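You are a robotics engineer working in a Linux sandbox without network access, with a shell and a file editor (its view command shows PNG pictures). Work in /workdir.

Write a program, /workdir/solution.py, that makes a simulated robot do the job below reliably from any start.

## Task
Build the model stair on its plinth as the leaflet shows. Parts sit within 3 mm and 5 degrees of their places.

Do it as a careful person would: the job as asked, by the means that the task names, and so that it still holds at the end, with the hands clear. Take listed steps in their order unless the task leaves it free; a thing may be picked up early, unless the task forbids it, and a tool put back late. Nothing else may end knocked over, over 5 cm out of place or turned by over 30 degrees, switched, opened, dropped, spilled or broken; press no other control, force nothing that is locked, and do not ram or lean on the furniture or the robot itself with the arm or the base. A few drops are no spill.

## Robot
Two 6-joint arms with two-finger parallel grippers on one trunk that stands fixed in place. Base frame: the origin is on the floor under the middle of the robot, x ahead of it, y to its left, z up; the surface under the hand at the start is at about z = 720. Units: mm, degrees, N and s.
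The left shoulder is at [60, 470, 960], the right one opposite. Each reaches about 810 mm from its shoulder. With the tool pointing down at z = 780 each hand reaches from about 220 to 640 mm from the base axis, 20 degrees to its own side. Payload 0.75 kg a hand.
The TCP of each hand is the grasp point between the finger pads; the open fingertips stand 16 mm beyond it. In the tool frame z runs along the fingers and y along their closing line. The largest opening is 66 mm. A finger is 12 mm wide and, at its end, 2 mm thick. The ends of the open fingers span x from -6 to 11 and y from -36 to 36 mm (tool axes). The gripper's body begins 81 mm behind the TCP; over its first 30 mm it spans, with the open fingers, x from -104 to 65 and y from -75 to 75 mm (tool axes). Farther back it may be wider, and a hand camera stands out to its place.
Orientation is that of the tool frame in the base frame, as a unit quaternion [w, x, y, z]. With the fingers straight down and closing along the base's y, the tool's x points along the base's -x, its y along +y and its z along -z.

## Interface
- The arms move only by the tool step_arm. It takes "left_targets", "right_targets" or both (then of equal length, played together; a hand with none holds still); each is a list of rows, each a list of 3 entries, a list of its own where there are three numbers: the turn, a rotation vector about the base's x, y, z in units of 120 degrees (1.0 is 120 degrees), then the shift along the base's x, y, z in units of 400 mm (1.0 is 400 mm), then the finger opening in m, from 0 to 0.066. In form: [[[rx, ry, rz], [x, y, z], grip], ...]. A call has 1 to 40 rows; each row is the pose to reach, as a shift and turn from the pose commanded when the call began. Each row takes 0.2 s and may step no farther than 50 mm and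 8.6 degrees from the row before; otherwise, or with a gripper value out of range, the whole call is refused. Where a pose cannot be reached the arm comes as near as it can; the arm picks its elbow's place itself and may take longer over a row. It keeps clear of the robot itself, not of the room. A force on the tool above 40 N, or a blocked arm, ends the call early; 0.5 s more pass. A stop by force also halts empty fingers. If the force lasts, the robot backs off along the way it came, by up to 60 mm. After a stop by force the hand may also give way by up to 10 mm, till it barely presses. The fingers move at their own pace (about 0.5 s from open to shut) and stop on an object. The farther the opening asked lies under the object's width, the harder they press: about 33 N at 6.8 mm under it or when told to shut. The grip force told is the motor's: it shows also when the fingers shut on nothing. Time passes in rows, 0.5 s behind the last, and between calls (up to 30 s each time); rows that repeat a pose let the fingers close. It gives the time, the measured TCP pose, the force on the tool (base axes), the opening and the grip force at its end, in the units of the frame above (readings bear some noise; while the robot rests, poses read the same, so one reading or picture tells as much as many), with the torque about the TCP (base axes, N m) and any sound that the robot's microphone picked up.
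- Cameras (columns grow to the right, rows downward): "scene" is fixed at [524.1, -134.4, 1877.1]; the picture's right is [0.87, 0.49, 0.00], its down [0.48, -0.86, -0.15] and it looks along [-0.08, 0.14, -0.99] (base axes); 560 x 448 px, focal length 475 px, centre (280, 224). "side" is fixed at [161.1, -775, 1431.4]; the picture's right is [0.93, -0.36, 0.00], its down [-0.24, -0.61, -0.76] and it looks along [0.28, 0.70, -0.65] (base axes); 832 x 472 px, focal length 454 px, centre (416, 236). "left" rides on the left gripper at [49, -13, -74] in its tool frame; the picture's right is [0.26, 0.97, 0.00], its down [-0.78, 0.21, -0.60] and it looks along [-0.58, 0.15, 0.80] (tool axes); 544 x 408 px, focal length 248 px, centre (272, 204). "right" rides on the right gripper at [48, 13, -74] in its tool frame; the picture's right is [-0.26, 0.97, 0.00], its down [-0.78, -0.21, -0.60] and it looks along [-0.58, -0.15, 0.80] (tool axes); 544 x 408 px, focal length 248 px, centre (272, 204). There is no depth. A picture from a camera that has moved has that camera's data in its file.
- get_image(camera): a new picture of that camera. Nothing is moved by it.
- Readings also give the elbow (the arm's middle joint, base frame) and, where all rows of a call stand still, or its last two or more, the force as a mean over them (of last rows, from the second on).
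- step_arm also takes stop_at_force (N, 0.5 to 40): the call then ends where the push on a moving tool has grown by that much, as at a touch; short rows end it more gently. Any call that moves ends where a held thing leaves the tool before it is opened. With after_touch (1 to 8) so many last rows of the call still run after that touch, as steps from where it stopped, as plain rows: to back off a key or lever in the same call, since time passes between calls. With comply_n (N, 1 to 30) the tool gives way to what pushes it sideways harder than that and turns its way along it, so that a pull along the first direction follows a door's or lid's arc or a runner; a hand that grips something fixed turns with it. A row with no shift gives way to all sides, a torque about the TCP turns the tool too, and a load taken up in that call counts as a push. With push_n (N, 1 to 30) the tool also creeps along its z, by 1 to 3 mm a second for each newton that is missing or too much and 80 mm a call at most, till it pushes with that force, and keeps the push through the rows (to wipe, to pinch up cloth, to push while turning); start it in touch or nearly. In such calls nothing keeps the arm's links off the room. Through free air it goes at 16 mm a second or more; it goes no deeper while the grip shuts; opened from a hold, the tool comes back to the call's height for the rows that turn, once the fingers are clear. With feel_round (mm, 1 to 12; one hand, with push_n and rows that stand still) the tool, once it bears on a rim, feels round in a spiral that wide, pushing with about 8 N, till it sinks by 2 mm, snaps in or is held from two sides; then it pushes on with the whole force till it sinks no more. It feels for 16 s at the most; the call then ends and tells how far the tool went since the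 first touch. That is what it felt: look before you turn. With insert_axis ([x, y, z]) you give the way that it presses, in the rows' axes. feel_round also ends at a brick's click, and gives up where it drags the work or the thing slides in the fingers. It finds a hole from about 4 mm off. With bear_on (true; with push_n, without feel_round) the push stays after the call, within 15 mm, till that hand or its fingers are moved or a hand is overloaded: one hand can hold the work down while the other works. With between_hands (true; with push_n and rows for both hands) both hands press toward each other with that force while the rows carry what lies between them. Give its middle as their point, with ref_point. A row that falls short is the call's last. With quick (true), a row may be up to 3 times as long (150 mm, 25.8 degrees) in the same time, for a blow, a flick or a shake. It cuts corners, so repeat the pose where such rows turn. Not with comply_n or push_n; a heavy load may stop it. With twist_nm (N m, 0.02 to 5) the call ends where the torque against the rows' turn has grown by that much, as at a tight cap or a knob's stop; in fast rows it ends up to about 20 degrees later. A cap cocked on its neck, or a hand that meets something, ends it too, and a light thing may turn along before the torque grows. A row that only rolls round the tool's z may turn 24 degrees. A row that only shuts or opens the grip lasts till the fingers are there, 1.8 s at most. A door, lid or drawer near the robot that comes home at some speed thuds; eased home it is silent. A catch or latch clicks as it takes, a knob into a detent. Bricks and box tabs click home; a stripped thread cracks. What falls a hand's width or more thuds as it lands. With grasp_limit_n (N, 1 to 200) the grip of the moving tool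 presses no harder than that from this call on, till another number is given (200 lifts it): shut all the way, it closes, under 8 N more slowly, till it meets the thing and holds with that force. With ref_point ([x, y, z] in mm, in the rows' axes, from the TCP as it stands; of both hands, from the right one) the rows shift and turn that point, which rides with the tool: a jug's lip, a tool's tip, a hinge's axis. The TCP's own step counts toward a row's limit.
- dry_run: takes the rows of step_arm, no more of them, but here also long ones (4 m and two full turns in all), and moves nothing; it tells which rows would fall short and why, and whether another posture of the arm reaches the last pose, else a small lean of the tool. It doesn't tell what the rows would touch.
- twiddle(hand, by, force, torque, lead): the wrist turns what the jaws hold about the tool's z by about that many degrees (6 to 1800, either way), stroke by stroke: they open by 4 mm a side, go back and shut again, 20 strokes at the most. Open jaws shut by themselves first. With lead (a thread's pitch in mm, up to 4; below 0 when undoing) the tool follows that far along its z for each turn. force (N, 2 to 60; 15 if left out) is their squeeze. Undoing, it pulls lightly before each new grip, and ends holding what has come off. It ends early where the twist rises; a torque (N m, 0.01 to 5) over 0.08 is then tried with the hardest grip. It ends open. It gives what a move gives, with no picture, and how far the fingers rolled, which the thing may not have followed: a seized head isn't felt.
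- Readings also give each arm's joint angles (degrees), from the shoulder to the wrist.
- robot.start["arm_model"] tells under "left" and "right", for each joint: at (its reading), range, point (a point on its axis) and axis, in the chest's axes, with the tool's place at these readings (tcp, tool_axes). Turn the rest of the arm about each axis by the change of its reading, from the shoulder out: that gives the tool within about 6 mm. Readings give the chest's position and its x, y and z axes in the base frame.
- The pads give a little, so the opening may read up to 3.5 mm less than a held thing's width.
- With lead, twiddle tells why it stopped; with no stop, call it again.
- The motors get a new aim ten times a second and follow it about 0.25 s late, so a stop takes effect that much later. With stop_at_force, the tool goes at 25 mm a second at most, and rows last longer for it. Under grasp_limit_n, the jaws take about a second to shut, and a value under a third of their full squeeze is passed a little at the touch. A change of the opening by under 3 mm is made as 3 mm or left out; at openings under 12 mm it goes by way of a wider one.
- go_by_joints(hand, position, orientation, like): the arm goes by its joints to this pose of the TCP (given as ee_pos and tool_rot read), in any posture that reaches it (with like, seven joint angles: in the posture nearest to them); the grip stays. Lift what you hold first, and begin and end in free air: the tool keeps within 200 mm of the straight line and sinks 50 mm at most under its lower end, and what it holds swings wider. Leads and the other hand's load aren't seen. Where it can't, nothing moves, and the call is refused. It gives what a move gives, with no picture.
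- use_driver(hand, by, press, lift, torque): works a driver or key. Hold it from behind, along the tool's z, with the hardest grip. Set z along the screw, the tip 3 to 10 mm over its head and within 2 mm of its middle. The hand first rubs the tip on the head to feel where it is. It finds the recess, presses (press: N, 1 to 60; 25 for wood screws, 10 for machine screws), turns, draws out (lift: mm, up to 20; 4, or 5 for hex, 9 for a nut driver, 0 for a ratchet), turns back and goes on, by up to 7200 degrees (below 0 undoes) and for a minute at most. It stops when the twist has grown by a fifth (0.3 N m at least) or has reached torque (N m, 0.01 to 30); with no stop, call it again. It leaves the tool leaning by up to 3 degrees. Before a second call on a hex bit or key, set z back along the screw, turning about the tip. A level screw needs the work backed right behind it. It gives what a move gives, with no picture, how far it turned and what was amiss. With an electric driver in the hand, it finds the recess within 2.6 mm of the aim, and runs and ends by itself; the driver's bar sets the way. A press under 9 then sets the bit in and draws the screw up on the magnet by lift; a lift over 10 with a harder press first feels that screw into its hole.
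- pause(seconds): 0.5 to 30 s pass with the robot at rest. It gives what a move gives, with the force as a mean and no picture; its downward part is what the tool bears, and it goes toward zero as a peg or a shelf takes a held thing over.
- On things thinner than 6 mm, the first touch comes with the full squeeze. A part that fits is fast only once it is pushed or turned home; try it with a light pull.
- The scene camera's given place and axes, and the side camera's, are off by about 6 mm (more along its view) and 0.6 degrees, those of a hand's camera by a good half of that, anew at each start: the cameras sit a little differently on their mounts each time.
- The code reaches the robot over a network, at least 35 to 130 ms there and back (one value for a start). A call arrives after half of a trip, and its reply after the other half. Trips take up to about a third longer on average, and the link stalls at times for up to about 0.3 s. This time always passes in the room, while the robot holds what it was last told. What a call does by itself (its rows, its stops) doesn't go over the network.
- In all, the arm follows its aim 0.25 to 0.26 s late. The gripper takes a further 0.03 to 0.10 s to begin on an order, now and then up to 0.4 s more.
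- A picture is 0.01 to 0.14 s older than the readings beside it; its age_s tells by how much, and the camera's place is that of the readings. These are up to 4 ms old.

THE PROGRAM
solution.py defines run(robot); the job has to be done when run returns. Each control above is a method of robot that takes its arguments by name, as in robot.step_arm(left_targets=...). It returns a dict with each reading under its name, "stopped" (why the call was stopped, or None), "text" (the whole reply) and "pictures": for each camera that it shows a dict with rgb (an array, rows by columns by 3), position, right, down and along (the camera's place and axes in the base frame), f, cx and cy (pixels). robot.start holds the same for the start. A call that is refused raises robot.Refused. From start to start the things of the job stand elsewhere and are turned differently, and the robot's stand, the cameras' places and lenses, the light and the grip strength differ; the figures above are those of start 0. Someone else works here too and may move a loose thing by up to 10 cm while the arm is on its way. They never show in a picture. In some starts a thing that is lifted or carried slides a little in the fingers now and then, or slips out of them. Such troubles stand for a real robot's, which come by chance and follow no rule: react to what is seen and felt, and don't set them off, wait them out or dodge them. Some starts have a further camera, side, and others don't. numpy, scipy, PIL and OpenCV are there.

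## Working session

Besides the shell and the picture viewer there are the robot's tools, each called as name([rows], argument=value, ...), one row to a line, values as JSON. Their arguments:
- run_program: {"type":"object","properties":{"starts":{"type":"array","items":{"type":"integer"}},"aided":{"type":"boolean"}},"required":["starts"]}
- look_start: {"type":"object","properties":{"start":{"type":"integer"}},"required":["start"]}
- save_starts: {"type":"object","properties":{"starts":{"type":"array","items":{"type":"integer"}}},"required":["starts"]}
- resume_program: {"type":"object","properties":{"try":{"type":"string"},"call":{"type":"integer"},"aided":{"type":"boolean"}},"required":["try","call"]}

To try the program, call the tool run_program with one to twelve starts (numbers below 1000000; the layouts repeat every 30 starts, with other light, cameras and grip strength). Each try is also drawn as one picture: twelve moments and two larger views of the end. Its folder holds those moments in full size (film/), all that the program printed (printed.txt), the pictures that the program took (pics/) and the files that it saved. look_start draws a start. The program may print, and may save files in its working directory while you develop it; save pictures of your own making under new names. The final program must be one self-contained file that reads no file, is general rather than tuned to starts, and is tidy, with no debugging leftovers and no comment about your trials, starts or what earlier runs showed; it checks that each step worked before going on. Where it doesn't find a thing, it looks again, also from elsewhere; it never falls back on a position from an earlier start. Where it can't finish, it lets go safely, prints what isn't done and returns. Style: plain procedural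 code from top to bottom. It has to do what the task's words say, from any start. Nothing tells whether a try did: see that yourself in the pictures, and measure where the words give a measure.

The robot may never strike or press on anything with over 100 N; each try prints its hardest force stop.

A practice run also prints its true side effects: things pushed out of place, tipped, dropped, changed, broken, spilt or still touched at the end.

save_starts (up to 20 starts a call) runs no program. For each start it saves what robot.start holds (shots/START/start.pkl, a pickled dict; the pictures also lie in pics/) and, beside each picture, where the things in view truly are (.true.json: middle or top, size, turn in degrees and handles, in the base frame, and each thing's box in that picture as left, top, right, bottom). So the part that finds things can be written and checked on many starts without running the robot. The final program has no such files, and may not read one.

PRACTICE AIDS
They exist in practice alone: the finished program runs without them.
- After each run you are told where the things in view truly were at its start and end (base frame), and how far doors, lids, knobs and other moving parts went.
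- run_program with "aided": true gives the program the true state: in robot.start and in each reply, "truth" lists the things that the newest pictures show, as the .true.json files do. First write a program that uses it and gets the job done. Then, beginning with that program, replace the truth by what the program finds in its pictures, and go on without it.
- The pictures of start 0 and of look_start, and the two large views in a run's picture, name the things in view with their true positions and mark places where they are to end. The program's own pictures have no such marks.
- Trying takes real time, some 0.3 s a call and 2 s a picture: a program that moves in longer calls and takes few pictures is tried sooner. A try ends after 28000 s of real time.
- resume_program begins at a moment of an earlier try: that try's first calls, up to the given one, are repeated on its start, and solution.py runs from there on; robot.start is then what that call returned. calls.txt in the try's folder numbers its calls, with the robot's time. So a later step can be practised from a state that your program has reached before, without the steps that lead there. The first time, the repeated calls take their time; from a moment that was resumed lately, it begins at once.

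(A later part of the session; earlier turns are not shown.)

```bash
cd /workdir && ls && wc -l src/*.py && cat build.py && cat src/a_geom.py src/b_arm.py
```

```text
__pycache__
ba.py
build.py
dev.py
devhook.py
f.sh
geo.py
lg.sh
mont.py
old
olddev.py
pics
plot.py
runs
sh.py
shots
shw.py
sm.py
solution.py
src
start0
tmp
x.txt
xlib.py
  218 src/a_geom.py
  220 src/b_arm.py
  169 src/c_kit.py
  200 src/d_see.py
  291 src/e_plan.py
  293 src/f_look.py
  356 src/g_job.py
 1747 total
# usage: build.py final | build.py [last_part_index] [state file]
import sys,glob
text='\n\n'.join(open(f).read() for f in sorted(glob.glob('/workdir/src/*.py')))
if sys.argv[1:2]==['final']:
    text=''.join(l for l in text.splitlines(True) if not l.rstrip().endswith('#D'))
else:
    text+='\n\n'+open('/workdir/devhook.py').read()+'\nLAST=%s\nRESUME=%r\n'%(sys.argv[1] if sys.argv[1:] else 99,glob.glob('/workdir/runs/%s*/st/%s.pkl'%tuple(sys.argv[2:4]))[0] if sys.argv[2:] else None)
    if sys.argv[2:]:
        import pickle;print('resume at call',pickle.load(open(glob.glob('/workdir/runs/%s*/st/%s.pkl'%tuple(sys.argv[2:4]))[0],'rb'))['calls'])
open('/workdir/solution.py','w').write(text);compile(text,'solution.py','exec');print(text.count('\n'),'lines')
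"""Builds the model stair with two arms, guided by the hand cameras. Lengths are in mm, angles in degrees."""
import os; os.environ["OMP_NUM_THREADS"] = os.environ["OPENBLAS_NUM_THREADS"] = "1"  #D
import cv2
import numpy as np
from scipy.linalg import block_diag
from scipy.sparse.csgraph import dijkstra
from scipy.spatial import ConvexHull
from scipy.spatial.distance import cdist
from scipy.spatial.transform import Rotation

# ---------------------------------------------------------------- rigid frames

EX, EY, EZ = np.eye(3)
CHANCE = np.random.default_rng(0)
CROSS = np.cross(np.eye(3), np.eye(3)[:, None]).reshape(3, 9)


def turn(vector):
    K = (np.radians(vector) @ CROSS).reshape(np.shape(vector) + (3,))
    angle = np.radians(size(vector))[..., None, None] + 1e-12
    return np.eye(3) + np.sin(angle) / angle * K + 2 * (np.sin(angle / 2) / angle) ** 2 * (K @ K)


def turn_of(R):
    R = R[..., :3, :3]
    return np.degrees(Rotation.from_matrix(R.reshape(-1, 3, 3)).as_rotvec()).reshape(R.shape[:-1])


def frame(p=(0, 0, 0), R=np.eye(3)):
    p = np.asarray(p, float)
    T = np.zeros(np.broadcast_shapes(p.shape[:-1], R.shape[:-2]) + (4, 4))
    T[..., :3, :3], T[..., :3, 3], T[..., 3, 3] = R, p, 1
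    return T


def spin(axis, angle):
    return frame(R=turn(np.multiply.outer(angle, axis)))


def inverse(T):
    R = np.swapaxes(T[..., :3, :3], -1, -2)
    return frame(-(R @ T[..., :3, 3:])[..., 0], R)


def carry(T, points):
    points = np.asarray(points, float)
    if points.ndim == 1:
        return T[..., :3, :3] @ points + T[..., :3, 3]
    return points @ np.swapaxes(T[..., :3, :3], -1, -2) + T[..., None, :3, 3]


def motion(x, pivot=np.zeros(3)):
    """The rigid motion that turns by x[3:] about pivot and shifts by x[:3]."""
    R = turn(x[..., 3:])
    return frame(pivot + x[..., :3] - R @ pivot, R)


def gap(A, B, pivot=None):
    """The shift and turn, about pivot (B's origin if left out), that take frame B to frame A."""
    pivot = B[:3, 3] if pivot is None else pivot
    M = A @ inverse(B)
    return np.concatenate([carry(M, pivot) - pivot, turn_of(M)], -1)


def unit(v):
    return v / (np.linalg.norm(v, axis=-1, keepdims=True) + 1e-12)


def size(v):
    return np.linalg.norm(v, axis=-1)


def variances(*deviations):
    return np.diag(np.square(np.array(deviations, float)))


# ---------------------------------------------------------------- solid shapes and their edges

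BENCH, WHITE, OAK, WALNUT, BOARD, HOLE, BLACK, PAPER = range(8)


def hull(corners, stuff):
    """A convex piece from its corners: its bounding planes and its edges."""
    corners = np.array(corners, float)
    planes = ConvexHull(corners).equations
    planes = planes[np.unique(np.round(planes, 4) + 0.0, axis=0, return_index=True)[1]]
    on = np.abs(corners @ planes[:, :3].T + planes[:, 3]) < 0.02
    edges = [(corners[i], corners[j]) for i in range(len(corners)) for j in range(i) if (on[i] & on[j]).sum() > 1]
    return dict(planes=planes, edges=edges, stuff=stuff, corners=corners)


def corners_of(x0, x1, y0, y1, z0, z1):
    return [(x, y, z) for x in (x0, x1) for y in (y0, y1) for z in {z0, z1}]


def blocks(boxes, stuff, cuts=()):
    """Convex pieces that fill boxes (x0, x1, y0, y1, z0, z1) less the boxes in cuts."""
    boxes = [np.reshape(b, (3, 2)).astype(float) for b in boxes]
    for cut in cuts:
        cut, kept = np.reshape(cut, (3, 2)), []
        for b in boxes:
            if (np.minimum(b[:, 1], cut[:, 1]) - np.maximum(b[:, 0], cut[:, 0]) < 1e-6).any():
                kept.append(b)
                continue
            for axis in (2, 1, 0):
                for side, sign in ((0, 1), (1, -1)):
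                    if sign * (cut[axis, side] - b[axis, side]) > 1e-6:
                        kept.append(b.copy())
                        kept[-1][axis, 1 - side] = b[axis, side] = cut[axis, side]
        boxes = kept
    return [hull(corners_of(*b.ravel()), stuff) for b in boxes]


def thinned(points, spacing):
    """The indices of one point from each occupied cell of a grid."""
    return np.sort(np.unique(np.round(points / spacing + 0.13), axis=0, return_index=True)[1])


def shape(pieces, lathes=(), holes=(), step=2.5):
    """A thing's shape. Lathes are (x, y, [(z, radius), ...], stuff), holes (x, y, z, radius), both upright."""
    edges = [edge for piece in pieces for edge in piece['edges']]
    pieces, rounds = list(pieces), []
    ring = [(np.cos(a), np.sin(a)) for a in np.arange(8) * np.pi / 4]
    for x, y, profile, stuff in lathes:
        for (z0, r0), (z1, r1) in zip(profile, profile[1:]):
            if z1 > z0:
                pieces.append(hull([(x + 0.96 * r * c, y + 0.96 * r * s, z) for z, r in ((z0, r0), (z1, r1))
                                    for c, s in ring], stuff))
                n = max(1, round(np.hypot(z1 - z0, r1 - r0) / step))
                rounds += [(x, y, z0 + (z1 - z0) * t, r0 + (r1 - r0) * t, (r1 - r0) / (z1 - z0), stuff)
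                           for t in (np.arange(n) + 0.5) / n]
    count = max(len(p['planes']) for p in pieces)
    planes = np.array([np.vstack([p['planes']] + [p['planes'][:1]] * (count - len(p['planes']))) for p in pieces])
    lows, highs = (np.array([end(p['corners'], 0) for p in pieces]) for end in (np.min, np.max))
    form = dict(planes=planes, stuff=np.array([p['stuff'] for p in pieces]), lows=lows, highs=highs, low=lows.min(0),
                high=highs.max(0), rounds=np.reshape(rounds, (-1, 6)), corners=np.vstack([p['corners'] for p in pieces]),
                step=step)
    points, tangents = [np.zeros((0, 3))], [np.zeros((0, 3))]
    for a, b in edges:
        n = max(1, round(size(b - a) / step))
        points.append(a + np.outer((np.arange(n) + 0.5) / n, b - a))
        tangents.append(np.tile(unit(b - a), (n, 1)))
    points, tangents = np.vstack(points), np.vstack(tangents)
    u = unit(np.cross(tangents, [0.31, 0.57, 0.76]))
    v = np.cross(tangents, u)
    filled = sum((depth_in(form, points + 0.1 * (u * np.cos(a) + v * np.sin(a))) > 0).astype(int)
                 for a in np.arange(16) * np.pi / 8 + 0.1)
    keep = np.flatnonzero((filled > 0) & (filled < 16) & (filled != 8))
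    keep = keep[thinned(points[keep], step / 2)]
    rims = np.reshape([(x + r * np.cos(a), y + r * np.sin(a), z, -np.sin(a), np.cos(a), 0)
                       for x, y, z, r in holes for a in np.arange(12) * np.pi / 6], (-1, 6))
    form.update(points=np.vstack([points[keep], rims[:, :3]]), tangents=np.vstack([tangents[keep], rims[:, 3:]]),
                rim=np.arange(len(keep) + len(rims)) >= len(keep))
    return form


def heights_over(form, points):
    """How far each point (in the shape's frame) lies outside the farthest plane of each piece."""
    planes = form['planes']
    return ((points @ planes[..., :3].reshape(-1, 3).T).reshape(len(points), *planes.shape[:2]) + planes[..., 3]).max(2)


def depth_in(form, points):
    return -heights_over(form, points).min(1)


def skin_of(form, spacing):
    """Points that stand for a shape when it is moved among others."""
    axes = [np.linspace(a, b, int((b - a) / (2 * spacing)) + 2) for a, b in zip(form['low'], form['high'])]
    inner = np.stack(np.meshgrid(*axes), -1).reshape(-1, 3)
    points = np.vstack([form['corners'], form['points'], form['rounds'][:, :3], inner[depth_in(form, inner) > -0.1]])
    return points[thinned(points, spacing)]


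def room(balls, radii, bodies, enough=30.0):
    """For each set of balls (set by ball by 3) its least distance from the bodies, up to enough."""
    points, radii = balls.reshape(-1, 3), np.broadcast_to(radii, balls.shape[:-1]).ravel()
    least, near_each = np.full(len(points), float(enough)), radii + enough
    low, high = (points - near_each[:, None]).min(0), (points + near_each[:, None]).max(0)
    for form, T in bodies:
        middle, half = carry(T, (form['low'] + form['high']) / 2), np.abs(T[:3, :3]) @ (form['high'] - form['low']) / 2
        if (middle - half > high).any() or (middle + half < low).any():
            continue
        near = np.flatnonzero(np.abs(points[:, 1] - middle[1]) < half[1] + near_each)
        for axis in (0, 2):
            near = near[np.abs(points[near, axis] - middle[axis]) < half[axis] + near_each[near]]
        local = (points[near] - T[:3, 3]) @ T[:3, :3]
        rough = size(np.maximum(np.maximum(form['low'] - local, local - form['high']), 0)) - radii[near]
        keep = rough < np.maximum(least.reshape(len(balls), -1).min(1)[near // balls.shape[1]], 0)
        near, local = near[keep], local[keep]
        if len(near):
            boxed = size(np.maximum(np.maximum(form['lows'] - local[:, None], local[:, None] - form['highs']), 0))
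            apart = np.maximum(heights_over(form, local), np.where(boxed > 0, boxed, -99)).min(1)
            least[near] = np.minimum(least[near], apart - radii[near])
    return least.reshape(len(balls), -1).min(1)


def cast(bodies, origin, rays):
    """Where rays from origin first meet a body: the multiple of each ray, the stuff and the face's normal."""
    reach, stuff, normal = np.full(len(rays), 1e6), np.full(len(rays), BENCH), np.tile(EZ, (len(rays), 1))
    for form, T in bodies:
        o, d = (origin - T[:3, 3]) @ T[:3, :3], rays @ T[:3, :3] + 1e-9
        a, b = (form['low'] - o) / d, (form['high'] - o) / d
        near = np.flatnonzero(np.maximum(np.minimum(a, b).max(1), 0) < np.minimum(np.maximum(a, b).min(1), reach))
        if not len(near):
            continue
        planes = form['planes']
        slope = (d[near] @ planes[..., :3].reshape(-1, 3).T).reshape(len(near), *planes.shape[:2])
        t = -(planes[..., :3] @ o + planes[..., 3]) / slope
        entries = np.where(slope < 0, t, -1e9)
        enter = entries.max(2)
        enter[(enter > np.where(slope > 0, t, 1e9).min(2)) | (enter < 0)] = 1e7
        piece, rows = enter.argmin(1), np.arange(len(near))
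        first = enter[rows, piece] < reach[near]
        rows, piece, near = rows[first], piece[first], near[first]
        reach[near], stuff[near] = enter[rows, piece], form['stuff'][piece]
        normal[near] = planes[piece, entries[rows, piece].argmax(1), :3] @ T[:3, :3].T
    return reach, stuff, normal
# ---------------------------------------------------------------- the arms
# Joint angles are waist, shoulder, elbow and three of the wrist, each counted about +z or +y of its link.

SHOULDERS = dict(left=(60, 470, 960), right=(60, -470, 960))
LOWEST, HIGHEST = np.array([-150, -70, 24, -166, 10, -166]), np.array([150, 66, 170, 166, 112, 166])
PLAY, SOFTNESS = np.array([0.12, 0.2, 0.14, 0.09, 0.11, 0.08]), np.array([0, 1, 0.8, 4.4, 1.7, 0])
LEVERS = np.array([11, 11, 9, 3.5, 4.5, 2.5])
ARM_DOUBT = variances(1.2, 1, 1, 3, 3, 3, 14, 14, 10, 0.5, 0.5, 0.7, 1, 1, 1, 0.4, 0.4, 0.4, 0.5, 0.5, 0.5, 0.12, 0.12, 0.12)
WIDEST = 66


def links_of(q):
    """The frames of upper arm, forearm and tool, seen from the shoulder."""
    waist, shoulder, elbow, roll, pitch, twist = np.moveaxis(q, -1, 0)
    upper = spin(EZ, waist) @ spin(EY, shoulder)
    fore = upper @ frame((60, 0, 300)) @ spin(EY, elbow)
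    return upper, fore, fore @ frame(300 * EZ) @ spin(EZ, roll) @ spin(EY, pitch) @ spin(EZ, twist) @ frame(199.7 * EZ)


def joints_of(T):
    """The joint angles for tool frames seen from the shoulder; what is out of reach gives a straight elbow."""
    x, y, z = np.moveaxis(carry(T, -199.7 * EZ), -1, 0)
    upper, crook = np.hypot(60, 300), np.arctan2(60, 300)
    bend = np.arccos(np.clip((x * x + y * y + z * z - upper ** 2 - 300 ** 2) / (600 * upper), -1, 1))
    lean = np.arctan2(np.hypot(x, y), z) - np.arctan2(300 * np.sin(bend), upper + 300 * np.cos(bend))
    waist = np.arctan2(y, x)
    R = (spin(EY, -np.degrees(lean + bend)) @ spin(EZ, -np.degrees(waist)) @ T)[..., :3, :3]
    return np.degrees(np.stack([waist, lean - crook, bend + crook, np.arctan2(R[..., 1, 2], R[..., 0, 2]),
                                np.arccos(np.clip(R[..., 2, 2], -1, 1)), np.arctan2(R[..., 2, 1], -R[..., 2, 0])], -1))


def leeway(q):
    return np.minimum(q - LOWEST, HIGHEST - q).min(-1)


def tool_at(arm, q, errors=None):
    """Where the tool truly is at joint readings q.

    The errors are six joint offsets and the shifts and turns of the shoulder, of the tool, and of the tool just here."""
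    e = arm['errors'] if errors is None else errors
    return arm['base'] @ motion(e[..., 6:12]) @ links_of(q + e[..., :6])[2] @ motion(e[..., 12:18] + e[..., 18:])


def joints_for(arm, T):
    e = arm['errors']
    return joints_of(inverse(arm['base'] @ motion(e[6:12])) @ T @ inverse(motion(e[12:18] + e[18:]))) - e[:6]


def tool(arm):
    return tool_at(arm, arm['q'])


def finger_shape(side, whole):
    tip, heel = corners_of(-1.6, 8.5, 0, 1.9, 16, 16), corners_of(-19.5, 18.1, 5.1, 24.1, -33.3, -33.3)
    knuckle = corners_of(-26, 30.5, 6, 27, -52, -42) + corners_of(-21, 22, 8.5, 28, -57, -57)
    pieces = [tip + heel, heel + knuckle, corners_of(-20.6, 20.3, 8.5, 27.5, -81, -57)]
    return shape([hull(np.multiply(p, (1, side, 1)), BLACK) for p in pieces[:3 if whole else 1]], step=3 if whole else 1.5)


def palm_shape(side):
    return shape(blocks([(-23, 26, -75, 75, -112, -81), (-36, 36, -60, 60, -114, -107), (-40, 25, -28, 28, -215, -112),
                         (45, 66, 13 * side - 12, 13 * side + 12, -92, -70), (-112, -62, -23, 23, -137, -93),
                         (-70, -36, -15, 15, -150, -115)], BLACK), step=8)


FINGERS = {side: finger_shape(side, True) for side in (1, -1)}
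BLADES = {side: finger_shape(side, False) for side in (1, -1)}
PALMS = dict(left=palm_shape(-1), right=palm_shape(1))
UPPER_ARM = shape(blocks([(-30, 30, -36, 36, -30, 330), (30, 90, -36, 36, 265, 335)], BLACK), step=20)
FOREARM = shape(blocks([(-32, 32, -36, 36, -30, 325)], BLACK), step=20)
FINGER_SKIN = skin_of(FINGERS[1], 6)
PALM_SKINS = {name: skin_of(form, 14) for name, form in PALMS.items()}
UPPER_SKIN, FORE_SKIN = skin_of(UPPER_ARM, 35), skin_of(FOREARM, 30)


def finger_points(opening):
    """Points on both fingers in the tool frame, for one opening or for each of several."""
    one = FINGER_SKIN + np.multiply.outer(opening, EY / 2)[..., None, :]
    return np.concatenate([one, one * (1, -1, 1)], -2)


def hand_bodies(name, T, opening):
    return [(FINGERS[side], T @ frame(side * opening / 2 * EY)) for side in (1, -1)] + [(PALMS[name], T)]


def limbs_at(arm, q):
    upper, fore, _ = links_of(q + arm['errors'][:6])
    base = arm['base'] @ motion(arm['errors'][6:12])
    return base @ upper, base @ fore


def arm_bodies(arm):
    upper, fore = limbs_at(arm, arm['q'])
    return hand_bodies(arm['name'], tool(arm), arm['width']) + [(UPPER_ARM, upper), (FOREARM, fore)]


def read_tool(reading, name):
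    w, x, y, z = reading[name + '_tool_rot']
    return frame(np.subtract(reading[name + '_ee_pos'], SHOULDERS[name]), Rotation.from_quat([x, y, z, w]).as_matrix())


def camera_of(picture):
    axes = np.array([picture['right'], picture['down'], picture['along']]).T
    return frame(picture['position'], Rotation.from_matrix(axes).as_matrix())


def new_arm(start, name, errors, span):
    """All that is known of an arm; its errors are that span of the world's."""
    T = read_tool(start, name)
    mount = inverse(frame(SHOULDERS[name]) @ T) @ camera_of(start['pictures'][name])
    q = joints_of(T)
    return dict(name=name, base=frame(SHOULDERS[name]), q=q, aim=q, width=start[name + '_width'], opening=WIDEST,
                held=None, read_mount=mount, mount=mount, errors=errors[span], span=span,
                sag=np.zeros(6), play=np.zeros(6), heading=np.zeros(6))


def take_readings(world, reply):
    """Notes where the arms are and what they have lost; the error that a tool has just where it stands fades as it moves on."""
    for name, arm in world['arms'].items():
        q, local = joints_of(read_tool(reply, name)), slice(arm['span'].stop - 6, arm['span'].stop)
        kept = np.exp(-size((q - arm['q']) * LEVERS) / 150)
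        world['errors'][local] *= kept
        world['doubt'][local] *= kept
        world['doubt'][:, local] *= kept
        world['doubt'][local, local] += (1 - kept ** 2) * ARM_DOUBT[18:, 18:]
        arm.update(q=q, width=reply[name + '_width'])
        part = arm['held']
        if part and arm['opening'] == 0 and arm['width'] < 0.4 * part['width']:
            log('LOST', part['name'], arm['width'], (tool(arm) @ part['T'])[:3, 3])  #D
            part.update(T=None, last=(tool(arm) @ part['T'])[:3, 3], holder=None, rests=part['kind']['rests'])
            arm['held'] = None
    return reply


def set_aim(world, arm, reading):
    """Commands the pose at which the arm stands, so that its aim is known from here on."""
    name = arm['name']
    arm['aim'] = arm['q']
    take_readings(world, world['robot'].go_by_joints(hand=name, position=reading[name + '_ee_pos'],
                                                     orientation=reading[name + '_tool_rot'],
                                                     like=reading[name + '_joint angles']))
    log('aim set', name, arm['aim'], arm['q'] - arm['aim'])  #D


def aim_for(arm, q, heading):
    """The aim that brings the joints to rest at q: it leads each by its sag and, the way it heads, by its friction."""
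    upper, fore, T = links_of(q)
    elbow, wrist, hand = fore[:3, 3], carry(fore, 300 * EZ), carry(T, -100 * EZ)
    moments = [0 * EZ, 7 * elbow + 10 * wrist + 11 * hand, 10 * wrist + 11 * hand - 21 * elbow] + [11 * (hand - wrist)] * 3
    axes = [EZ, upper[:3, 1], fore[:3, 1], fore[:3, 2], (fore @ spin(EZ, q[3]))[:3, 1], T[:3, 2]]
    sag = SOFTNESS * (np.cross(moments, EZ) * axes).sum(1) / 1e4
    return q + sag + arm['sag'] + heading * (PLAY + 0.55 * np.abs(sag) + arm['play'])


def steps_between(a, b, pace):
    """Joint angles that lead from a to b in rows of a length that goes with pace."""
    way = links_of(np.linspace(a, b, 25))[2]
    shift, twist = size(np.diff(way[:, :3, 3], axis=0)), size(turn_of(way[1:] @ inverse(way[:-1])))
    count = int(24 * max(shift.max() / 46, twist.max() / 8, np.abs(b - a).max() / 24 / 12) / pace) + 1
    return list(np.linspace(a, b, count + 1)[1:])


def send(world, arm, aims):
    """Leads an arm's aim through joint angles; tells whether it got there with all that it held."""
    rows, held = [row for a, b in zip([arm['aim']] + aims, aims) for row in steps_between(a, b, 1)], arm['held']
    while rows:
        batch, rows = np.array(rows[:40]), rows[40:]
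        steps = gap(links_of(batch)[2], links_of(arm['aim'])[2])
        targets = [[list(step[3:] / 120), list(step[:3] / 400), arm['opening'] / 1000] for step in steps]
        DEV['batch'] = batch  #D
        reply = take_readings(world, world['robot'].step_arm(**{arm['name'] + '_targets': targets}))
        arm['aim'] = batch[-1]
        if reply['stopped']:
            log('STOPPED', arm['name'], reply['stopped'], reply[arm['name'] + '_ft_force'], arm['width'])  #D
            set_aim(world, arm, reply)
        if reply['stopped'] or arm['held'] is not held:
            return False
    return True


def drive(world, arm, path, pace):
    """Takes the joints through path, and at its end lets go of the lead that their friction needs."""
    aims, heading = [], np.zeros(6)
    for a, b in zip([arm['q']] + list(path), path):
        turned = np.where(np.abs(b - a) * LEVERS > 0.25, np.sign(b - a), heading)
        aims += [aim_for(arm, q, turned) for q in [a] * (turned != heading).any().item() + steps_between(a, b, pace)]
        heading = turned
    arm['heading'] = heading
    return send(world, arm, aims + [aims[-1]] * 2 + [aim_for(arm, path[-1], 0)])


def learn(arm, goal):
    """Corrects the arm's leads by how far its last move missed the joint angles goal."""
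    miss = 0.28 * np.clip(goal - arm['q'], -0.6, 0.6) * np.abs(arm['heading'])
    arm['sag'] = 0.97 * arm['sag'] + 0.75 * miss
    arm['play'] = 0.97 * arm['play'] + 0.25 * miss * arm['heading']


def follow(world, arm, poses, pace):
    """Moves the tool in straight lines through poses."""
    path = []
    for begin, end in zip([tool(arm), *poses], poses):
        step = gap(end, begin)
        count = int(max(size(step[:3]) / 20, size(step[3:]) / 4)) + 1
        path += list(joints_for(arm, motion(np.outer(np.arange(1, count + 1) / count, step), begin[:3, 3]) @ begin))
    smooth = np.abs(np.diff([arm['q']] + path, axis=0)).max() < 40
    return smooth and leeway(np.array(path)).min() > -6 and drive(world, arm, path, pace)


def glide(world, arm, T, pace=0.3):
    """Moves the tool through free air to T, and learns from how it arrives."""
    arrived = follow(world, arm, [T], pace)
    learn(arm, joints_for(arm, T) if arrived else arm['q'])
    return arrived


def set_fingers(world, arm, opening):
    if opening != arm['opening']:
        arm['opening'] = opening
        send(world, arm, [arm['aim']] * 3)
```

```bash
cd /workdir && cat src/c_kit.py src/d_see.py
```

```text
# ---------------------------------------------------------------- the kit
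# The bench frame has its origin on the bench top under the middle of the flight; the stair rises toward -y.

GOING, RISE = 44, 30
PITCH = np.degrees(np.arctan2(RISE, GOING))
STEPS = range(4)


def plinth_shape():
    grooves = [(x - 7.15, x + 7.15, -88.1, 88.3, 12, 99) for x in (-42, 42)] + [(-42, 42, 78.7, 85.3, 14, 99)]
    base = blocks([(-72, 72, -157, 138, 0, 21.8)], WALNUT, grooves + [(34.85, 49.15, 101.85, 116.15, 5, 99)])
    walls = blocks([(-49.3, 49.3, -144.2, -88.1, 21.8, 134.2)], WHITE, [(-34.6, 34.6, -91.1, 0, 0, 999)])
    top = blocks([(-57, 57, -148, -88.5, 134.2, 141.8)], OAK,
                 [(-35, 35, -91.1, 0, 0, 999), (34.85, 49.15, -112.15, -97.85, 0, 999)])
    return shape(base + walls + top)


def string_shape(side):
    fronts, tops = [88 - GOING * k for k in STEPS], [32 + RISE * k for k in STEPS]
    slot = (2.1, 9) if side < 0 else (-9, -2.1)
    board = blocks([(-7.1, 7.1, y - GOING, y, 0, z) for y, z in zip(fronts, tops)], WHITE,
                   [(*slot, y - 9.15, y - 3.05, z - RISE, 999) for y, z in zip(fronts, tops)])
    dowels = [(0, y - 33.2, [(z, 2.4), (z + 4.8, 2.4), (z + 7.2, 1.4)], OAK) for y, z in zip(fronts, tops)]
    return shape(board, dowels, [(0, y - 19.7, z, 3.1) for y, z in zip(fronts, tops) if side > 0])


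def tread_shape():
    board = blocks([(-57, 57, -24, 26.1, -4, 4), (-34.3, 34.3, -26.5, -24, -4, 4)], OAK)
    return shape(board, holes=[(x, y, z, r) for x, y, r in ((-42, -13.3, 2.7), (42, -13.3, 2.7), (42, 0.2, 3.9)) for z in (4, -4)])


def post_shape(height):
    return shape(blocks([(-9.9, 9.9, -9.9, 9.9, 0, height), (-6.9, 6.9, -6.9, 6.9, -16, 0)], OAK,
                        [(-4.4, 4.4, -20, 20, height - 33.5, 999)]))


def spindle_shape():
    profile = [(-20, 1.9), (-17, 2.9), (0, 2.9), (0, 5.9), (20.5, 5.9), (22, 5.3), (24.5, 5.7), (29.5, 4.8), (38, 6),
               (71, 4.2), (74.5, 5.4), (79, 4.5), (88, 4.3), (88, 3), (101, 3), (104, 1.8)]
    return shape([], [(0, 0, profile, WHITE)], step=2)


def rail_shape():
    """The handrail as it lies on the bench, its lower end toward +y."""
    level, slope = spin(EX, PITCH), np.tan(np.radians(PITCH))
    section = [(side * x, z) for side in (1, -1) for x, z in ((7.9, 0), (7.9, 12.5), (4, 17))]
    bar = hull([(x, end * 116.9 - z * slope, z) for x, z in section for end in (1, -1)], OAK)
    lower = hull(carry(frame((0, 116.9, 0)) @ level, corners_of(-4, 4, -1, 9, 1.7, 13.2)), OAK)
    upper = hull(carry(frame((0, -116.9, 0)) @ level, corners_of(-4, 4, -8.5, 1, 6.7, 19.3)), OAK)
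    return shape([bar, lower, upper], step=2)


def cap_shape():
    base = hull(corners_of(-14.4, 14.4, -14.4, 14.4, 0, 10.4) + corners_of(-10.5, 10.5, -10.5, 10.5, 14, 14), OAK)
    ball = [(24.1 + 9.5 * np.sin(a), 9.5 * np.cos(a)) for a in np.radians(np.linspace(-62, 85, 11))]
    return shape([base], [(0, 0, [(14, 4.5)] + ball, OAK)], step=1.5)


PLINTH = plinth_shape()
RACKS = [shape(blocks([box], BOARD)) for box in (
    (-18, 78, -413, -205, 0, 15.6), (-52, 52, 190, 342, 0, 11.8), (-197, -129, 95, 439, 0, 7.8),
    (-128, -92, -374, -214, 0, 23.7), (-183, -67, -451, -407, 0, 21.7))]
BENCH_TOP = shape(blocks([(-275, 410, -600, 600, -200, 0)], BENCH), step=200)
LEAFLET = shape([hull([(x, y, z) for y in (-210, 210) for x, z in ((0, 0), (150, 260), (200, 0))], PAPER)], step=8)
PAD = 3.4


def kind_of(form, stuff, pinches, turns, rests, ways, feet, step=10, snug=False):
    """A kind of part with all the grasps on it.

    A pinch is (point, closing axis, width, how far the fingertips pass the point, cost); turns are those about z that
    leave the part the same, rests the turns in which it can lie. A way is (cost, poses) and leads into the part's place;
    its second pose is just short of touching. Feet are the points that have to meet the stair. A snug part is set
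    against what is behind it."""
    grasps, facts, ring = [], [], spin(EY, np.arange(0, 360, step))[:, None] @ spin(EZ, np.array([0, 180]))
    throat = np.linspace((PAD, 0, -10), (PAD, 0, -80), 15)
    for point, closing, width, beyond, cost in pinches:
        across = frame(point, np.array([np.roll(closing, -1), closing, np.roll(closing, 1)]).T)
        T = across @ ring.reshape(-1, 4, 4) @ frame((-PAD, 0, beyond - 16))
        buried = (depth_in(form, carry(T, throat).reshape(-1, 3)) > 0).reshape(len(T), -1).sum(1)
        T, buried = T[buried < 8], buried[buried < 8]
        free = room(carry(T, np.vstack([finger_points(width + 4)] + list(PALM_SKINS.values()))), 0, [(form, np.eye(4))], 2)
        grasps += list(T[free > 0.5])
        facts += [(width, cost + 0.4 * count) for count in buried[free > 0.5]]
    turns, middle = spin(EZ, np.arange(turns) * 360 / turns), (form['low'] + form['high']) / 2
    rests = frame(R=turn(np.array(rests))) @ frame(-middle)
    rests = frame(np.outer(carry(rests, form['corners'])[..., 2].min(1), -EZ)) @ rests
    widths, costs = np.tile(np.transpose(facts), len(turns))
    return dict(form=form, stuff=stuff, skin=skin_of(form, 7), grasps=(turns[:, None] @ grasps).reshape(-1, 4, 4),
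                widths=widths, costs=costs, families=len(grasps), turns=turns, feet=np.array(feet, float),
                rests=rests, ways=ways, middle=middle, snug=snug)


def way_down(*offsets):
    """Poses at (y, z) from a part's place, and that place."""
    return [frame((0, y, z)) for y, z in offsets + ((0, 0),)]


def string_kind(side):
    spots = [(70, 20), (50, 20), (25, 50), (5, 50), (-15, 80), (-34, 80), (-56, 110), (-74, 110), (-20, 60), (-58, 90),
             (-74, 60), (-74, 14), (-25, 14), (25, 14)]
    pinches = [((0, y, z), EX, 14.2, 4, abs(y + 21) / 35) for y, z in spots] + [((0, -66, z), EY, 44, 3, 2) for z in (114, 117)]
    tipped = [frame((0, 88, 0)) @ pose @ spin(EX, -5.5) @ frame((0, -88, 0)) for pose in way_down((8, 40), (0, 14))]
    return kind_of(string_shape(side), WHITE, pinches, 1, [(0, 0, 0), (0, 90, 0), (0, -90, 0), (90, 0, 0)],
                   [(0, way_down((12, 40), (1, 14))), (4, tipped)], [(0, 88, 0), (0, -88, 0)], snug=True)


def riser_kind():
    pinches = [((x, 0, z), EY, 5.6, 4, abs(x) / 30 + (z > 9) / 2) for x in (-28, -14, 0, 14, 28) for z in (8, 11, -8)]
    pinches += [((x, 0, 0), EZ, 30, 1.2, 1) for x in (-30, 0, 30)]
    return kind_of(shape(blocks([(-39.5, 39.5, -2.8, 2.8, -15, 15)], WHITE), step=2), WHITE, pinches, 2,
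                   [(0, 0, 0), (90, 0, 0)], [(0, way_down((4, 50), (0, 34)))], [(-39.5, 0, -15), (39.5, 0, -15)])


def tread_kind():
    pinches = [((side * x, 1, z), EY, 50.1, 3.5, 1 + z / 2) for x, z in ((55, 0), (56.2, 0), (57.4, 0), (55.5, 2), (57, 2))
               for side in (1, -1)]
    pinches += [((x, -0.2, 0), EY, 52.6, beyond, (beyond < 4) / 2) for x in (-22, 0, 22) for beyond in (2.5, 6)]
    pinches += [((x, y, 0), EZ, 8, 4, 1.5) for x, y in ((-48, 8), (48, 8), (0, 18), (0, -18))]
    straight = way_down((12, 36), (5, 12))
    ways = [(0, straight)] + [(drop / 2, straight[:-1] + [frame(drop * EZ)]) for drop in (4.6, 6)]
    return kind_of(tread_shape(), OAK, pinches, 1, [(0, 0, 0), (0, 180, 0)], ways,
                   [(-42, -13.3, -4), (42, -13.3, -4)], snug=True)


def post_kind(height):
    pinches = [((0, 0, z), axis, 19.8, 5, abs(z - 60) / 60) for z in (14, 40, 65, height - 46) for axis in (EX, EY)]
    pinches += [((0, 0, height - 16), EX, 19.8, 5, 1)]
    return kind_of(post_shape(height), OAK, pinches, 2, [(0, 0, 0), (90, 0, 0), (0, 90, 0)],
                   [(0, way_down((0, 42), (0, 20)))], [(0, 0, -16), (0, 0, 0)])


def spindle_kind():
    pinches = [((0, 0, z), EY, width, 4, abs(z - 35) / 80) for z, width in ((9, 12), (36, 12), (58, 10), (78, 9.5))]
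    return kind_of(spindle_shape(), WHITE, pinches, 18, [(90, 0, 0)], [(0, way_down((0, 45), (0, 24)))],
                   [(0, 0, -20), (0, 0, 0)], 15)


def rail_kind():
    pinches = [((0, y, z), axis, width, 4, abs(y) / 50) for y in np.arange(-8, 9) * 13.4 - 2
               for z, axis, width in ((7, EX, 15.8), (8.5, EZ, 17))]
    ways = [(0, [spin(EX, PITCH) @ pose @ spin(EX, -PITCH) for pose in way_down((0, 70), (0, 46))])]
    return kind_of(rail_shape(), OAK, pinches, 1, [(0, 0, 0), (0, 90, 0), (0, -90, 0), (0, 180, 0)], ways,
                   [(0, 120, 0), (0, -120, 0)])


def cap_kind():
    pinches = [((x, 0, 5.2), EY, 28.8, 3, abs(x) / 20) for x in (-8, 0, 8)]
    pinches += [((0, 0, 24.1), EY, 19, 4, 2)]
    return kind_of(cap_shape(), OAK, pinches, 4, [(0, 0, 0), (105, 0, 0)], [(0, way_down((0, 34), (0, 10)))],
                   [(10, 10, 0), (-10, -10, 0)])


def parts_list():
    """The parts in the leaflet's order: each with its place, and with its place in a rack unless it lies loose."""
    riser, tread, spindle, cap = riser_kind(), tread_kind(), spindle_kind(), cap_kind()
    rows = [('plain string', string_kind(-1), (-42, 0, 12), (0, -309, 6)),
            ('bored string', string_kind(1), (42, 0, 12), (60, -309, 6))]
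    rows += [(f'riser {k + 1}', riser, (0, 81.9 - GOING * k, 29 + RISE * k), (0, 209 + 38 * k, 19)) for k in STEPS]
    rows += [(f'tread {k + 1}', tread, (0, 68.1 - GOING * k, 48 + RISE * k), None) for k in STEPS]
    rows += [('short post', post_kind(139.5), (42, 109, 22), (-158, -429, 22)),
             ('tall post', post_kind(157), (42, -105, 142), (-92, -429, 22))]
    rows += [(f'spindle {k + 1}', spindle, (42, 68.3 - GOING * k, 52 + RISE * k), (-110, -234 - 40 * k, 24)) for k in STEPS]
    rows += [('handrail', rail_kind(), (42, 2, 193.2), None), ('lower cap', cap, (42, 109, 155), None),
             ('upper cap', cap, (42, -105, 292.5), None)]
    return [dict(name=name, kind=kind, place=frame(place) @ spin(EX, -PITCH * (name == 'handrail')), holder=None,
                 T=None if rack is None else frame(rack), racked=rack is not None, done=False, rests=kind['rests'][:1],
                 last=np.array(rack or (-160, 0, 0)))
            for name, kind, place, rack in rows]
# ---------------------------------------------------------------- matching shapes to pictures

# Brightness and redness (red less blue) of each stuff's upturned face.
TONES = np.array([(125, 3), (215, 0), (125, 90), (72, 42), (130, 50), (35, 12), (35, 0), (200, 0)], float)
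REDNESS_WEIGHT = 1.3


def view_of(picture, camera):
    """A picture made ready for matching; camera is its believed frame."""
    rgb = picture['rgb'].astype(np.float32)
    tones = np.dstack([rgb.mean(2), REDNESS_WEIGHT * (rgb[..., 0] - rgb[..., 2])])
    return dict(rgb=picture['rgb'], tones=cv2.GaussianBlur(tones, (0, 0), 0.6), T=camera, f=picture['f'],
                centre=np.array([picture['cx'], picture['cy']]) - 0.5, extent=np.array(rgb.shape[1::-1]))


def project(view, points):
    q = (points - view['T'][:3, 3]) @ view['T'][:3, :3]
    depth = np.maximum(q[..., 2], 1e-3)
    return q[..., :2] / depth[..., None] * view['f'] + view['centre'], depth


def rays_of(view, pixels):
    flat = (np.asarray(pixels, float) - view['centre']) / view['f']
    return np.concatenate([flat, np.ones(flat.shape[:-1] + (1,))], -1) @ view['T'][:3, :3].T


def outline(form, T, eye):
    """Points and tangents on a body's edges and, as seen from eye, on the outlines of its round pieces."""
    x, y, z, r, slope, stuff = form['rounds'].T
    o = carry(inverse(T), eye)
    cosine = (r + slope * (o[2] - z)) / (np.hypot(o[0] - x, o[1] - y) + 1e-9)
    points, tangents = [form['points']], [form['tangents']]
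    inner, side = [np.where(form['rim'], HOLE, -1)], [np.cross(EZ, form['tangents'])]
    for sign in (1, -1):
        angle = np.arctan2(o[1] - y, o[0] - x) + sign * np.arccos(np.clip(cosine, -1, 1))
        c, s, seen = np.cos(angle), np.sin(angle), np.abs(cosine) < 0.97
        points.append(np.c_[x + r * c, y + r * s, z][seen])
        tangents.append(unit(np.c_[slope * c, slope * s, np.ones(len(c))])[seen])
        inner.append(stuff[seen].astype(int))
        side.append(unit(np.c_[-c, -s, slope])[seen])
    R = T[:3, :3].T
    return carry(T, np.vstack(points)), np.vstack(tangents) @ R, np.concatenate(inner), np.vstack(side) @ R


def sight(view, wanted, others, screens=(), spacing=4.0, limit=1000):
    """The edges of the wanted bodies that the view should show, each with the change of tone expected across it.

    Others may hide them; screens are bodies known only roughly, near which nothing is taken."""
    eye, bodies = view['T'][:3, 3], list(wanted) + list(others)
    points, tangents, inner, side = map(np.concatenate, zip(*(outline(form, T, eye) for form, T in wanted)))
    pixels, depth = project(view, points)
    along = project(view, points + 0.5 * tangents)[0] - pixels
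    inside = (pixels > 5).all(1) & (pixels < view['extent'] - 6).all(1)
    keep = np.flatnonzero((depth > 25) & inside & (size(along) * depth > 0.125 * view['f']))
    keep = keep[thinned(np.c_[pixels[keep], spacing * np.abs(unit(along[keep])), depth[keep]], spacing)]
    keep = keep[cast(bodies, eye, points[keep] - eye)[0] > 1 - 0.35 / depth[keep]]
    keep = keep[np.linspace(0, len(keep) - 1, min(len(keep), 2 * limit)).astype(int)]
    for offset in ((0, 0), (5, 0), (-5, 0), (0, 5), (0, -5)) if screens else ():
        keep = keep[cast(screens, eye, rays_of(view, pixels[keep] + offset))[0] > depth[keep] + 12]
    points, tangents, inner, side, pixels, depth = (a[keep] for a in (points, tangents, inner, side, pixels, depth))
    across = unit(along[keep])[:, ::-1] * [-1, 1]
    inward = np.sign(((project(view, points + 0.3 * side)[0] - pixels) * across).sum(1))
    sides = []
    for sign in (-1, 1):
        reach, stuff, normal = cast(bodies + list(screens), eye, rays_of(view, pixels + sign * 0.7 * across))
        own = (inner >= 0) & (inward == sign)
        stuff[own], normal[own], reach[own] = inner[own], EX, depth[own]
        sides.append((stuff, normal, TONES[stuff] * (0.68 + 0.32 * np.maximum(normal[:, 2:], -0.5)), reach))
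    (stuff_a, normal_a, tone_a, reach_a), (stuff_b, normal_b, tone_b, reach_b) = sides
    change = (tone_b - tone_a) * [1, REDNESS_WEIGHT]
    sure = (stuff_a != stuff_b) & (size(change) > 0.15 * (tone_a[:, 0] + tone_b[:, 0]))
    change = np.where(sure[:, None], change, (tone_a + tone_b) * [1, REDNESS_WEIGHT])
    keep = (stuff_a != stuff_b) | ((normal_a * normal_b).sum(1) < 0.9) | (np.abs(reach_b - reach_a) > 0.03 * depth)
    keep = np.flatnonzero(keep)
    keep = keep[thinned(np.c_[pixels[keep], spacing * np.abs(across[keep]), spacing * sure[keep]], spacing)]
    keep = keep[np.linspace(0, len(keep) - 1, min(len(keep), limit)).astype(int)]
    return dict(view=view, points=points[keep], tangents=tangents[keep], across=across[keep], sure=sure[keep],
                change=unit(change[keep]), weight=np.where(sure[keep], 1, 0.25), rim=inner[keep] == HOLE)


def some(edges, keep):
    return {key: value if key == 'view' else value[keep] for key, value in edges.items()}


def strength_of(edges, steps):
    """How well changes of tone (edge by place by tone) agree with those expected: 0 to 1, and the contrast.

    Where both sides are of one stuff, only the brightness may change, either way."""
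    bright, red = edges['change'].T[..., None]
    along, astray = steps[..., 0] * bright + steps[..., 1] * red, np.abs(steps[..., 1] * bright - steps[..., 0] * red)
    agree = np.maximum(np.where(edges['sure'][:, None], along, np.abs(along) - 1.5 * astray), 0)
    return agree ** 2 / (agree ** 2 + 0.12 ** 2), agree


def cross_sections(edges, M, reach):
    """The picture sampled across each edge once moved by M: pixels, directions, offsets, match and contrast."""
    view, points = edges['view'], carry(M, edges['points'])
    pixels = project(view, points)[0]
    along = unit(project(view, points + 0.5 * edges['tangents'] @ M[:3, :3].T)[0] - pixels)
    across = along[:, ::-1] * [-1, 1]
    offsets = np.arange(-reach - 1, reach + 1.01, 0.5)
    tones = 0
    for slide in (-1.3, 0, 1.3):
        at = (pixels[:, None] + offsets[:, None] * across[:, None] + slide * along[:, None]).astype(np.float32)
        tones = tones + cv2.remap(view['tones'], at, None, cv2.INTER_LINEAR, borderMode=cv2.BORDER_REPLICATE) / 3
    level = cv2.blur(tones[..., 0], (13, 1), borderType=cv2.BORDER_REPLICATE)[:, 2:-2, None]
    return (pixels, across, offsets[2:-2], *strength_of(edges, (tones[:, 4:] - tones[:, :-4]) / (level + 25)))


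def peaks_of(offsets, match, contrast):
    """The local maxima of each cross-section: their exact offsets and their match (0 elsewhere)."""
    before, here, after = contrast[:, :-2], contrast[:, 1:-1], contrast[:, 2:]
    peak = (here > before) & (here >= after)
    shift = np.where(peak, 0.25 * (before - after) / np.minimum(before - 2 * here + after, -1e-9), 0)
    return offsets[1:-1] + shift, np.where(peak, match[:, 1:-1], 0)


def slopes_of(view, points, across, pivot):
    """How far points move along across (pixels) for each mm of shift and each degree of turn about pivot."""
    R = view['T'][:3, :3]
    q = (points - view['T'][:3, 3]) @ R
    q[:, 2] = np.maximum(q[:, 2], 5)
    pull = np.c_[across, -(across * q[:, :2]).sum(1) / q[:, 2]] * (view['f'] / q[:, 2:]) @ R.T
    return np.c_[pull, np.radians(np.cross(points - pivot, pull))]


def settle(sets, pivot, spread, start=np.zeros(6), widths=(2.0, 1.3, 0.8), mean=np.zeros(6)):
    """The rigid motion of the edges in sets that fits their pictures best.

    spread is the covariance of that motion's shift and turn about pivot, beforehand, about mean.
    Gives the shift and turn, their covariance, and how well the edges match: 0 to 1."""
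    x, belief, trust = start, np.linalg.inv(spread), np.concatenate([edges['weight'] for edges in sets])
    for width in widths:
        M, lines = motion(x, pivot), []
        for edges in sets:
            _, across, offsets, match, contrast = cross_sections(edges, M, np.ceil(2.5 * width + 1))
            slopes = slopes_of(edges['view'], carry(M, edges['points']), across, pivot + x[:3])
            lines.append((slopes, *peaks_of(offsets, match, contrast)))
        slopes, places, match = map(np.concatenate, zip(*lines))
        step = np.zeros(6)
        for _ in range(4):
            near = match * np.exp(-0.5 * ((places - (slopes @ step)[:, None]) / width) ** 2)
            weight = near.sum(1)
            aim = (near * places).sum(1) / (weight + 1e-9)
            weight = weight / (weight + 0.3) * trust ** min(0.7 * width, 2) / (2 * width) ** 2
            total = belief + slopes.T @ (slopes * weight[:, None])
            step = np.linalg.solve(total, slopes.T @ (weight * aim) - belief @ (x - mean))
        x = np.r_[x[:3] + step[:3], turn_of(turn(step[3:]) @ turn(x[3:]))]
    return x, np.linalg.inv(total), near.max(1) @ trust / np.where(trust < 1, trust / 2, trust).sum()


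def scan(edges, pivot, trials, blur):
    """A rough match, summed over the edges, for each of their trial shifts and turns."""
    view, total, scores = edges['view'], edges['weight'].sum(), []
    edges = some(edges, np.sort(np.argsort(np.arange(len(edges['weight'])) * 0.618 % 1 / edges['weight'])[:250]))
    soft = cv2.GaussianBlur(view['tones'], (0, 0), blur)
    field = np.dstack([cv2.Sobel(soft, -1, 1, 0), cv2.Sobel(soft, -1, 0, 1)]) * (0.2 * blur) / (soft[..., :1] + 25)
    for chunk in np.array_split(trials, len(trials) // 400 + 1):
        M = motion(chunk, pivot)
        pixels = project(view, carry(M, edges['points']))[0]
        along = unit(project(view, carry(M, edges['points'] + 0.5 * edges['tangents']))[0] - pixels)
        at = sampled(field, pixels)
        steps = at[..., 2:] * along[..., :1] - at[..., :2] * along[..., 1:]
        scores.append(np.average(strength_of(edges, steps.transpose(1, 0, 2))[0], 0, edges['weight']))
    return total * np.concatenate(scores)


def seek(sets, pivot, spread, trials=None):
    """settle, where the edges may lie too far from their places for that alone: from the best of many trial motions."""
    root = np.linalg.cholesky(spread).T
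    few = [(edges['view'], edges['points'][::len(edges['points']) // 12 + 1]) for edges in sets]
    span = np.sqrt(((spots_of(few, pivot, 0.1 * root) - spots_of(few, pivot, np.zeros(6))) ** 2).sum((0, 2)).mean()) * 10
    if span < 1.5:
        return settle(sets, pivot, spread)
    if trials is None:
        trials = CHANCE.normal(size=(int(min(3000, 30 * span ** 2)), 6)) @ root * 1.25
    for blur, count, width in ((min(5, 1 + span / 5), 24, 0.3), (min(3, 1 + span / 10), 10, 0.12), (1.5, 4, 0)):
        scores, places, best = sum(scan(edges, pivot, trials, blur) for edges in sets), spots_of(few, pivot, trials), []
        for _ in range(count):
            best.append(scores.argmax())
            scores[size(places - places[best[-1]]).mean(1) < 1.5 * blur] -= 1e4
        near = CHANCE.normal(size=(int(np.clip(5 * span, 12, 70)), 1, 6)) @ root * width * min(1, 25 / span)
        starts, trials = trials[best], np.vstack([trials[best], (trials[best] + near).reshape(-1, 6)])
    results = [settle(sets, pivot, spread, start, (4.0, 3.0, 2.0, 1.3, 0.8)) for start in [np.zeros(6), *starts]]
    total = sum(edges['weight'].sum() for edges in sets)
    return max(results + [settle(sets, pivot, spread)], key=lambda r: total * r[2] - r[0] @ np.linalg.solve(spread, r[0]))


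def spots_of(few, pivot, x):
    return np.concatenate([project(view, carry(motion(x, pivot), points))[0] for view, points in few], -2)


def sampled(field, pixels):
    return cv2.remap(field, np.clip(pixels, -9, 9999).astype(np.float32), None, cv2.INTER_LINEAR)


def grid(*spans):
    """Trial motions: every combination of six (half range, step) spans; 0 for one that stays fixed."""
    axes = [np.arange(-(s[0] // s[1]), s[0] // s[1] + 1) * s[1] if s else [0.0] for s in spans]
    return np.stack(np.meshgrid(*axes, indexing='ij'), -1).reshape(-1, 6)
```

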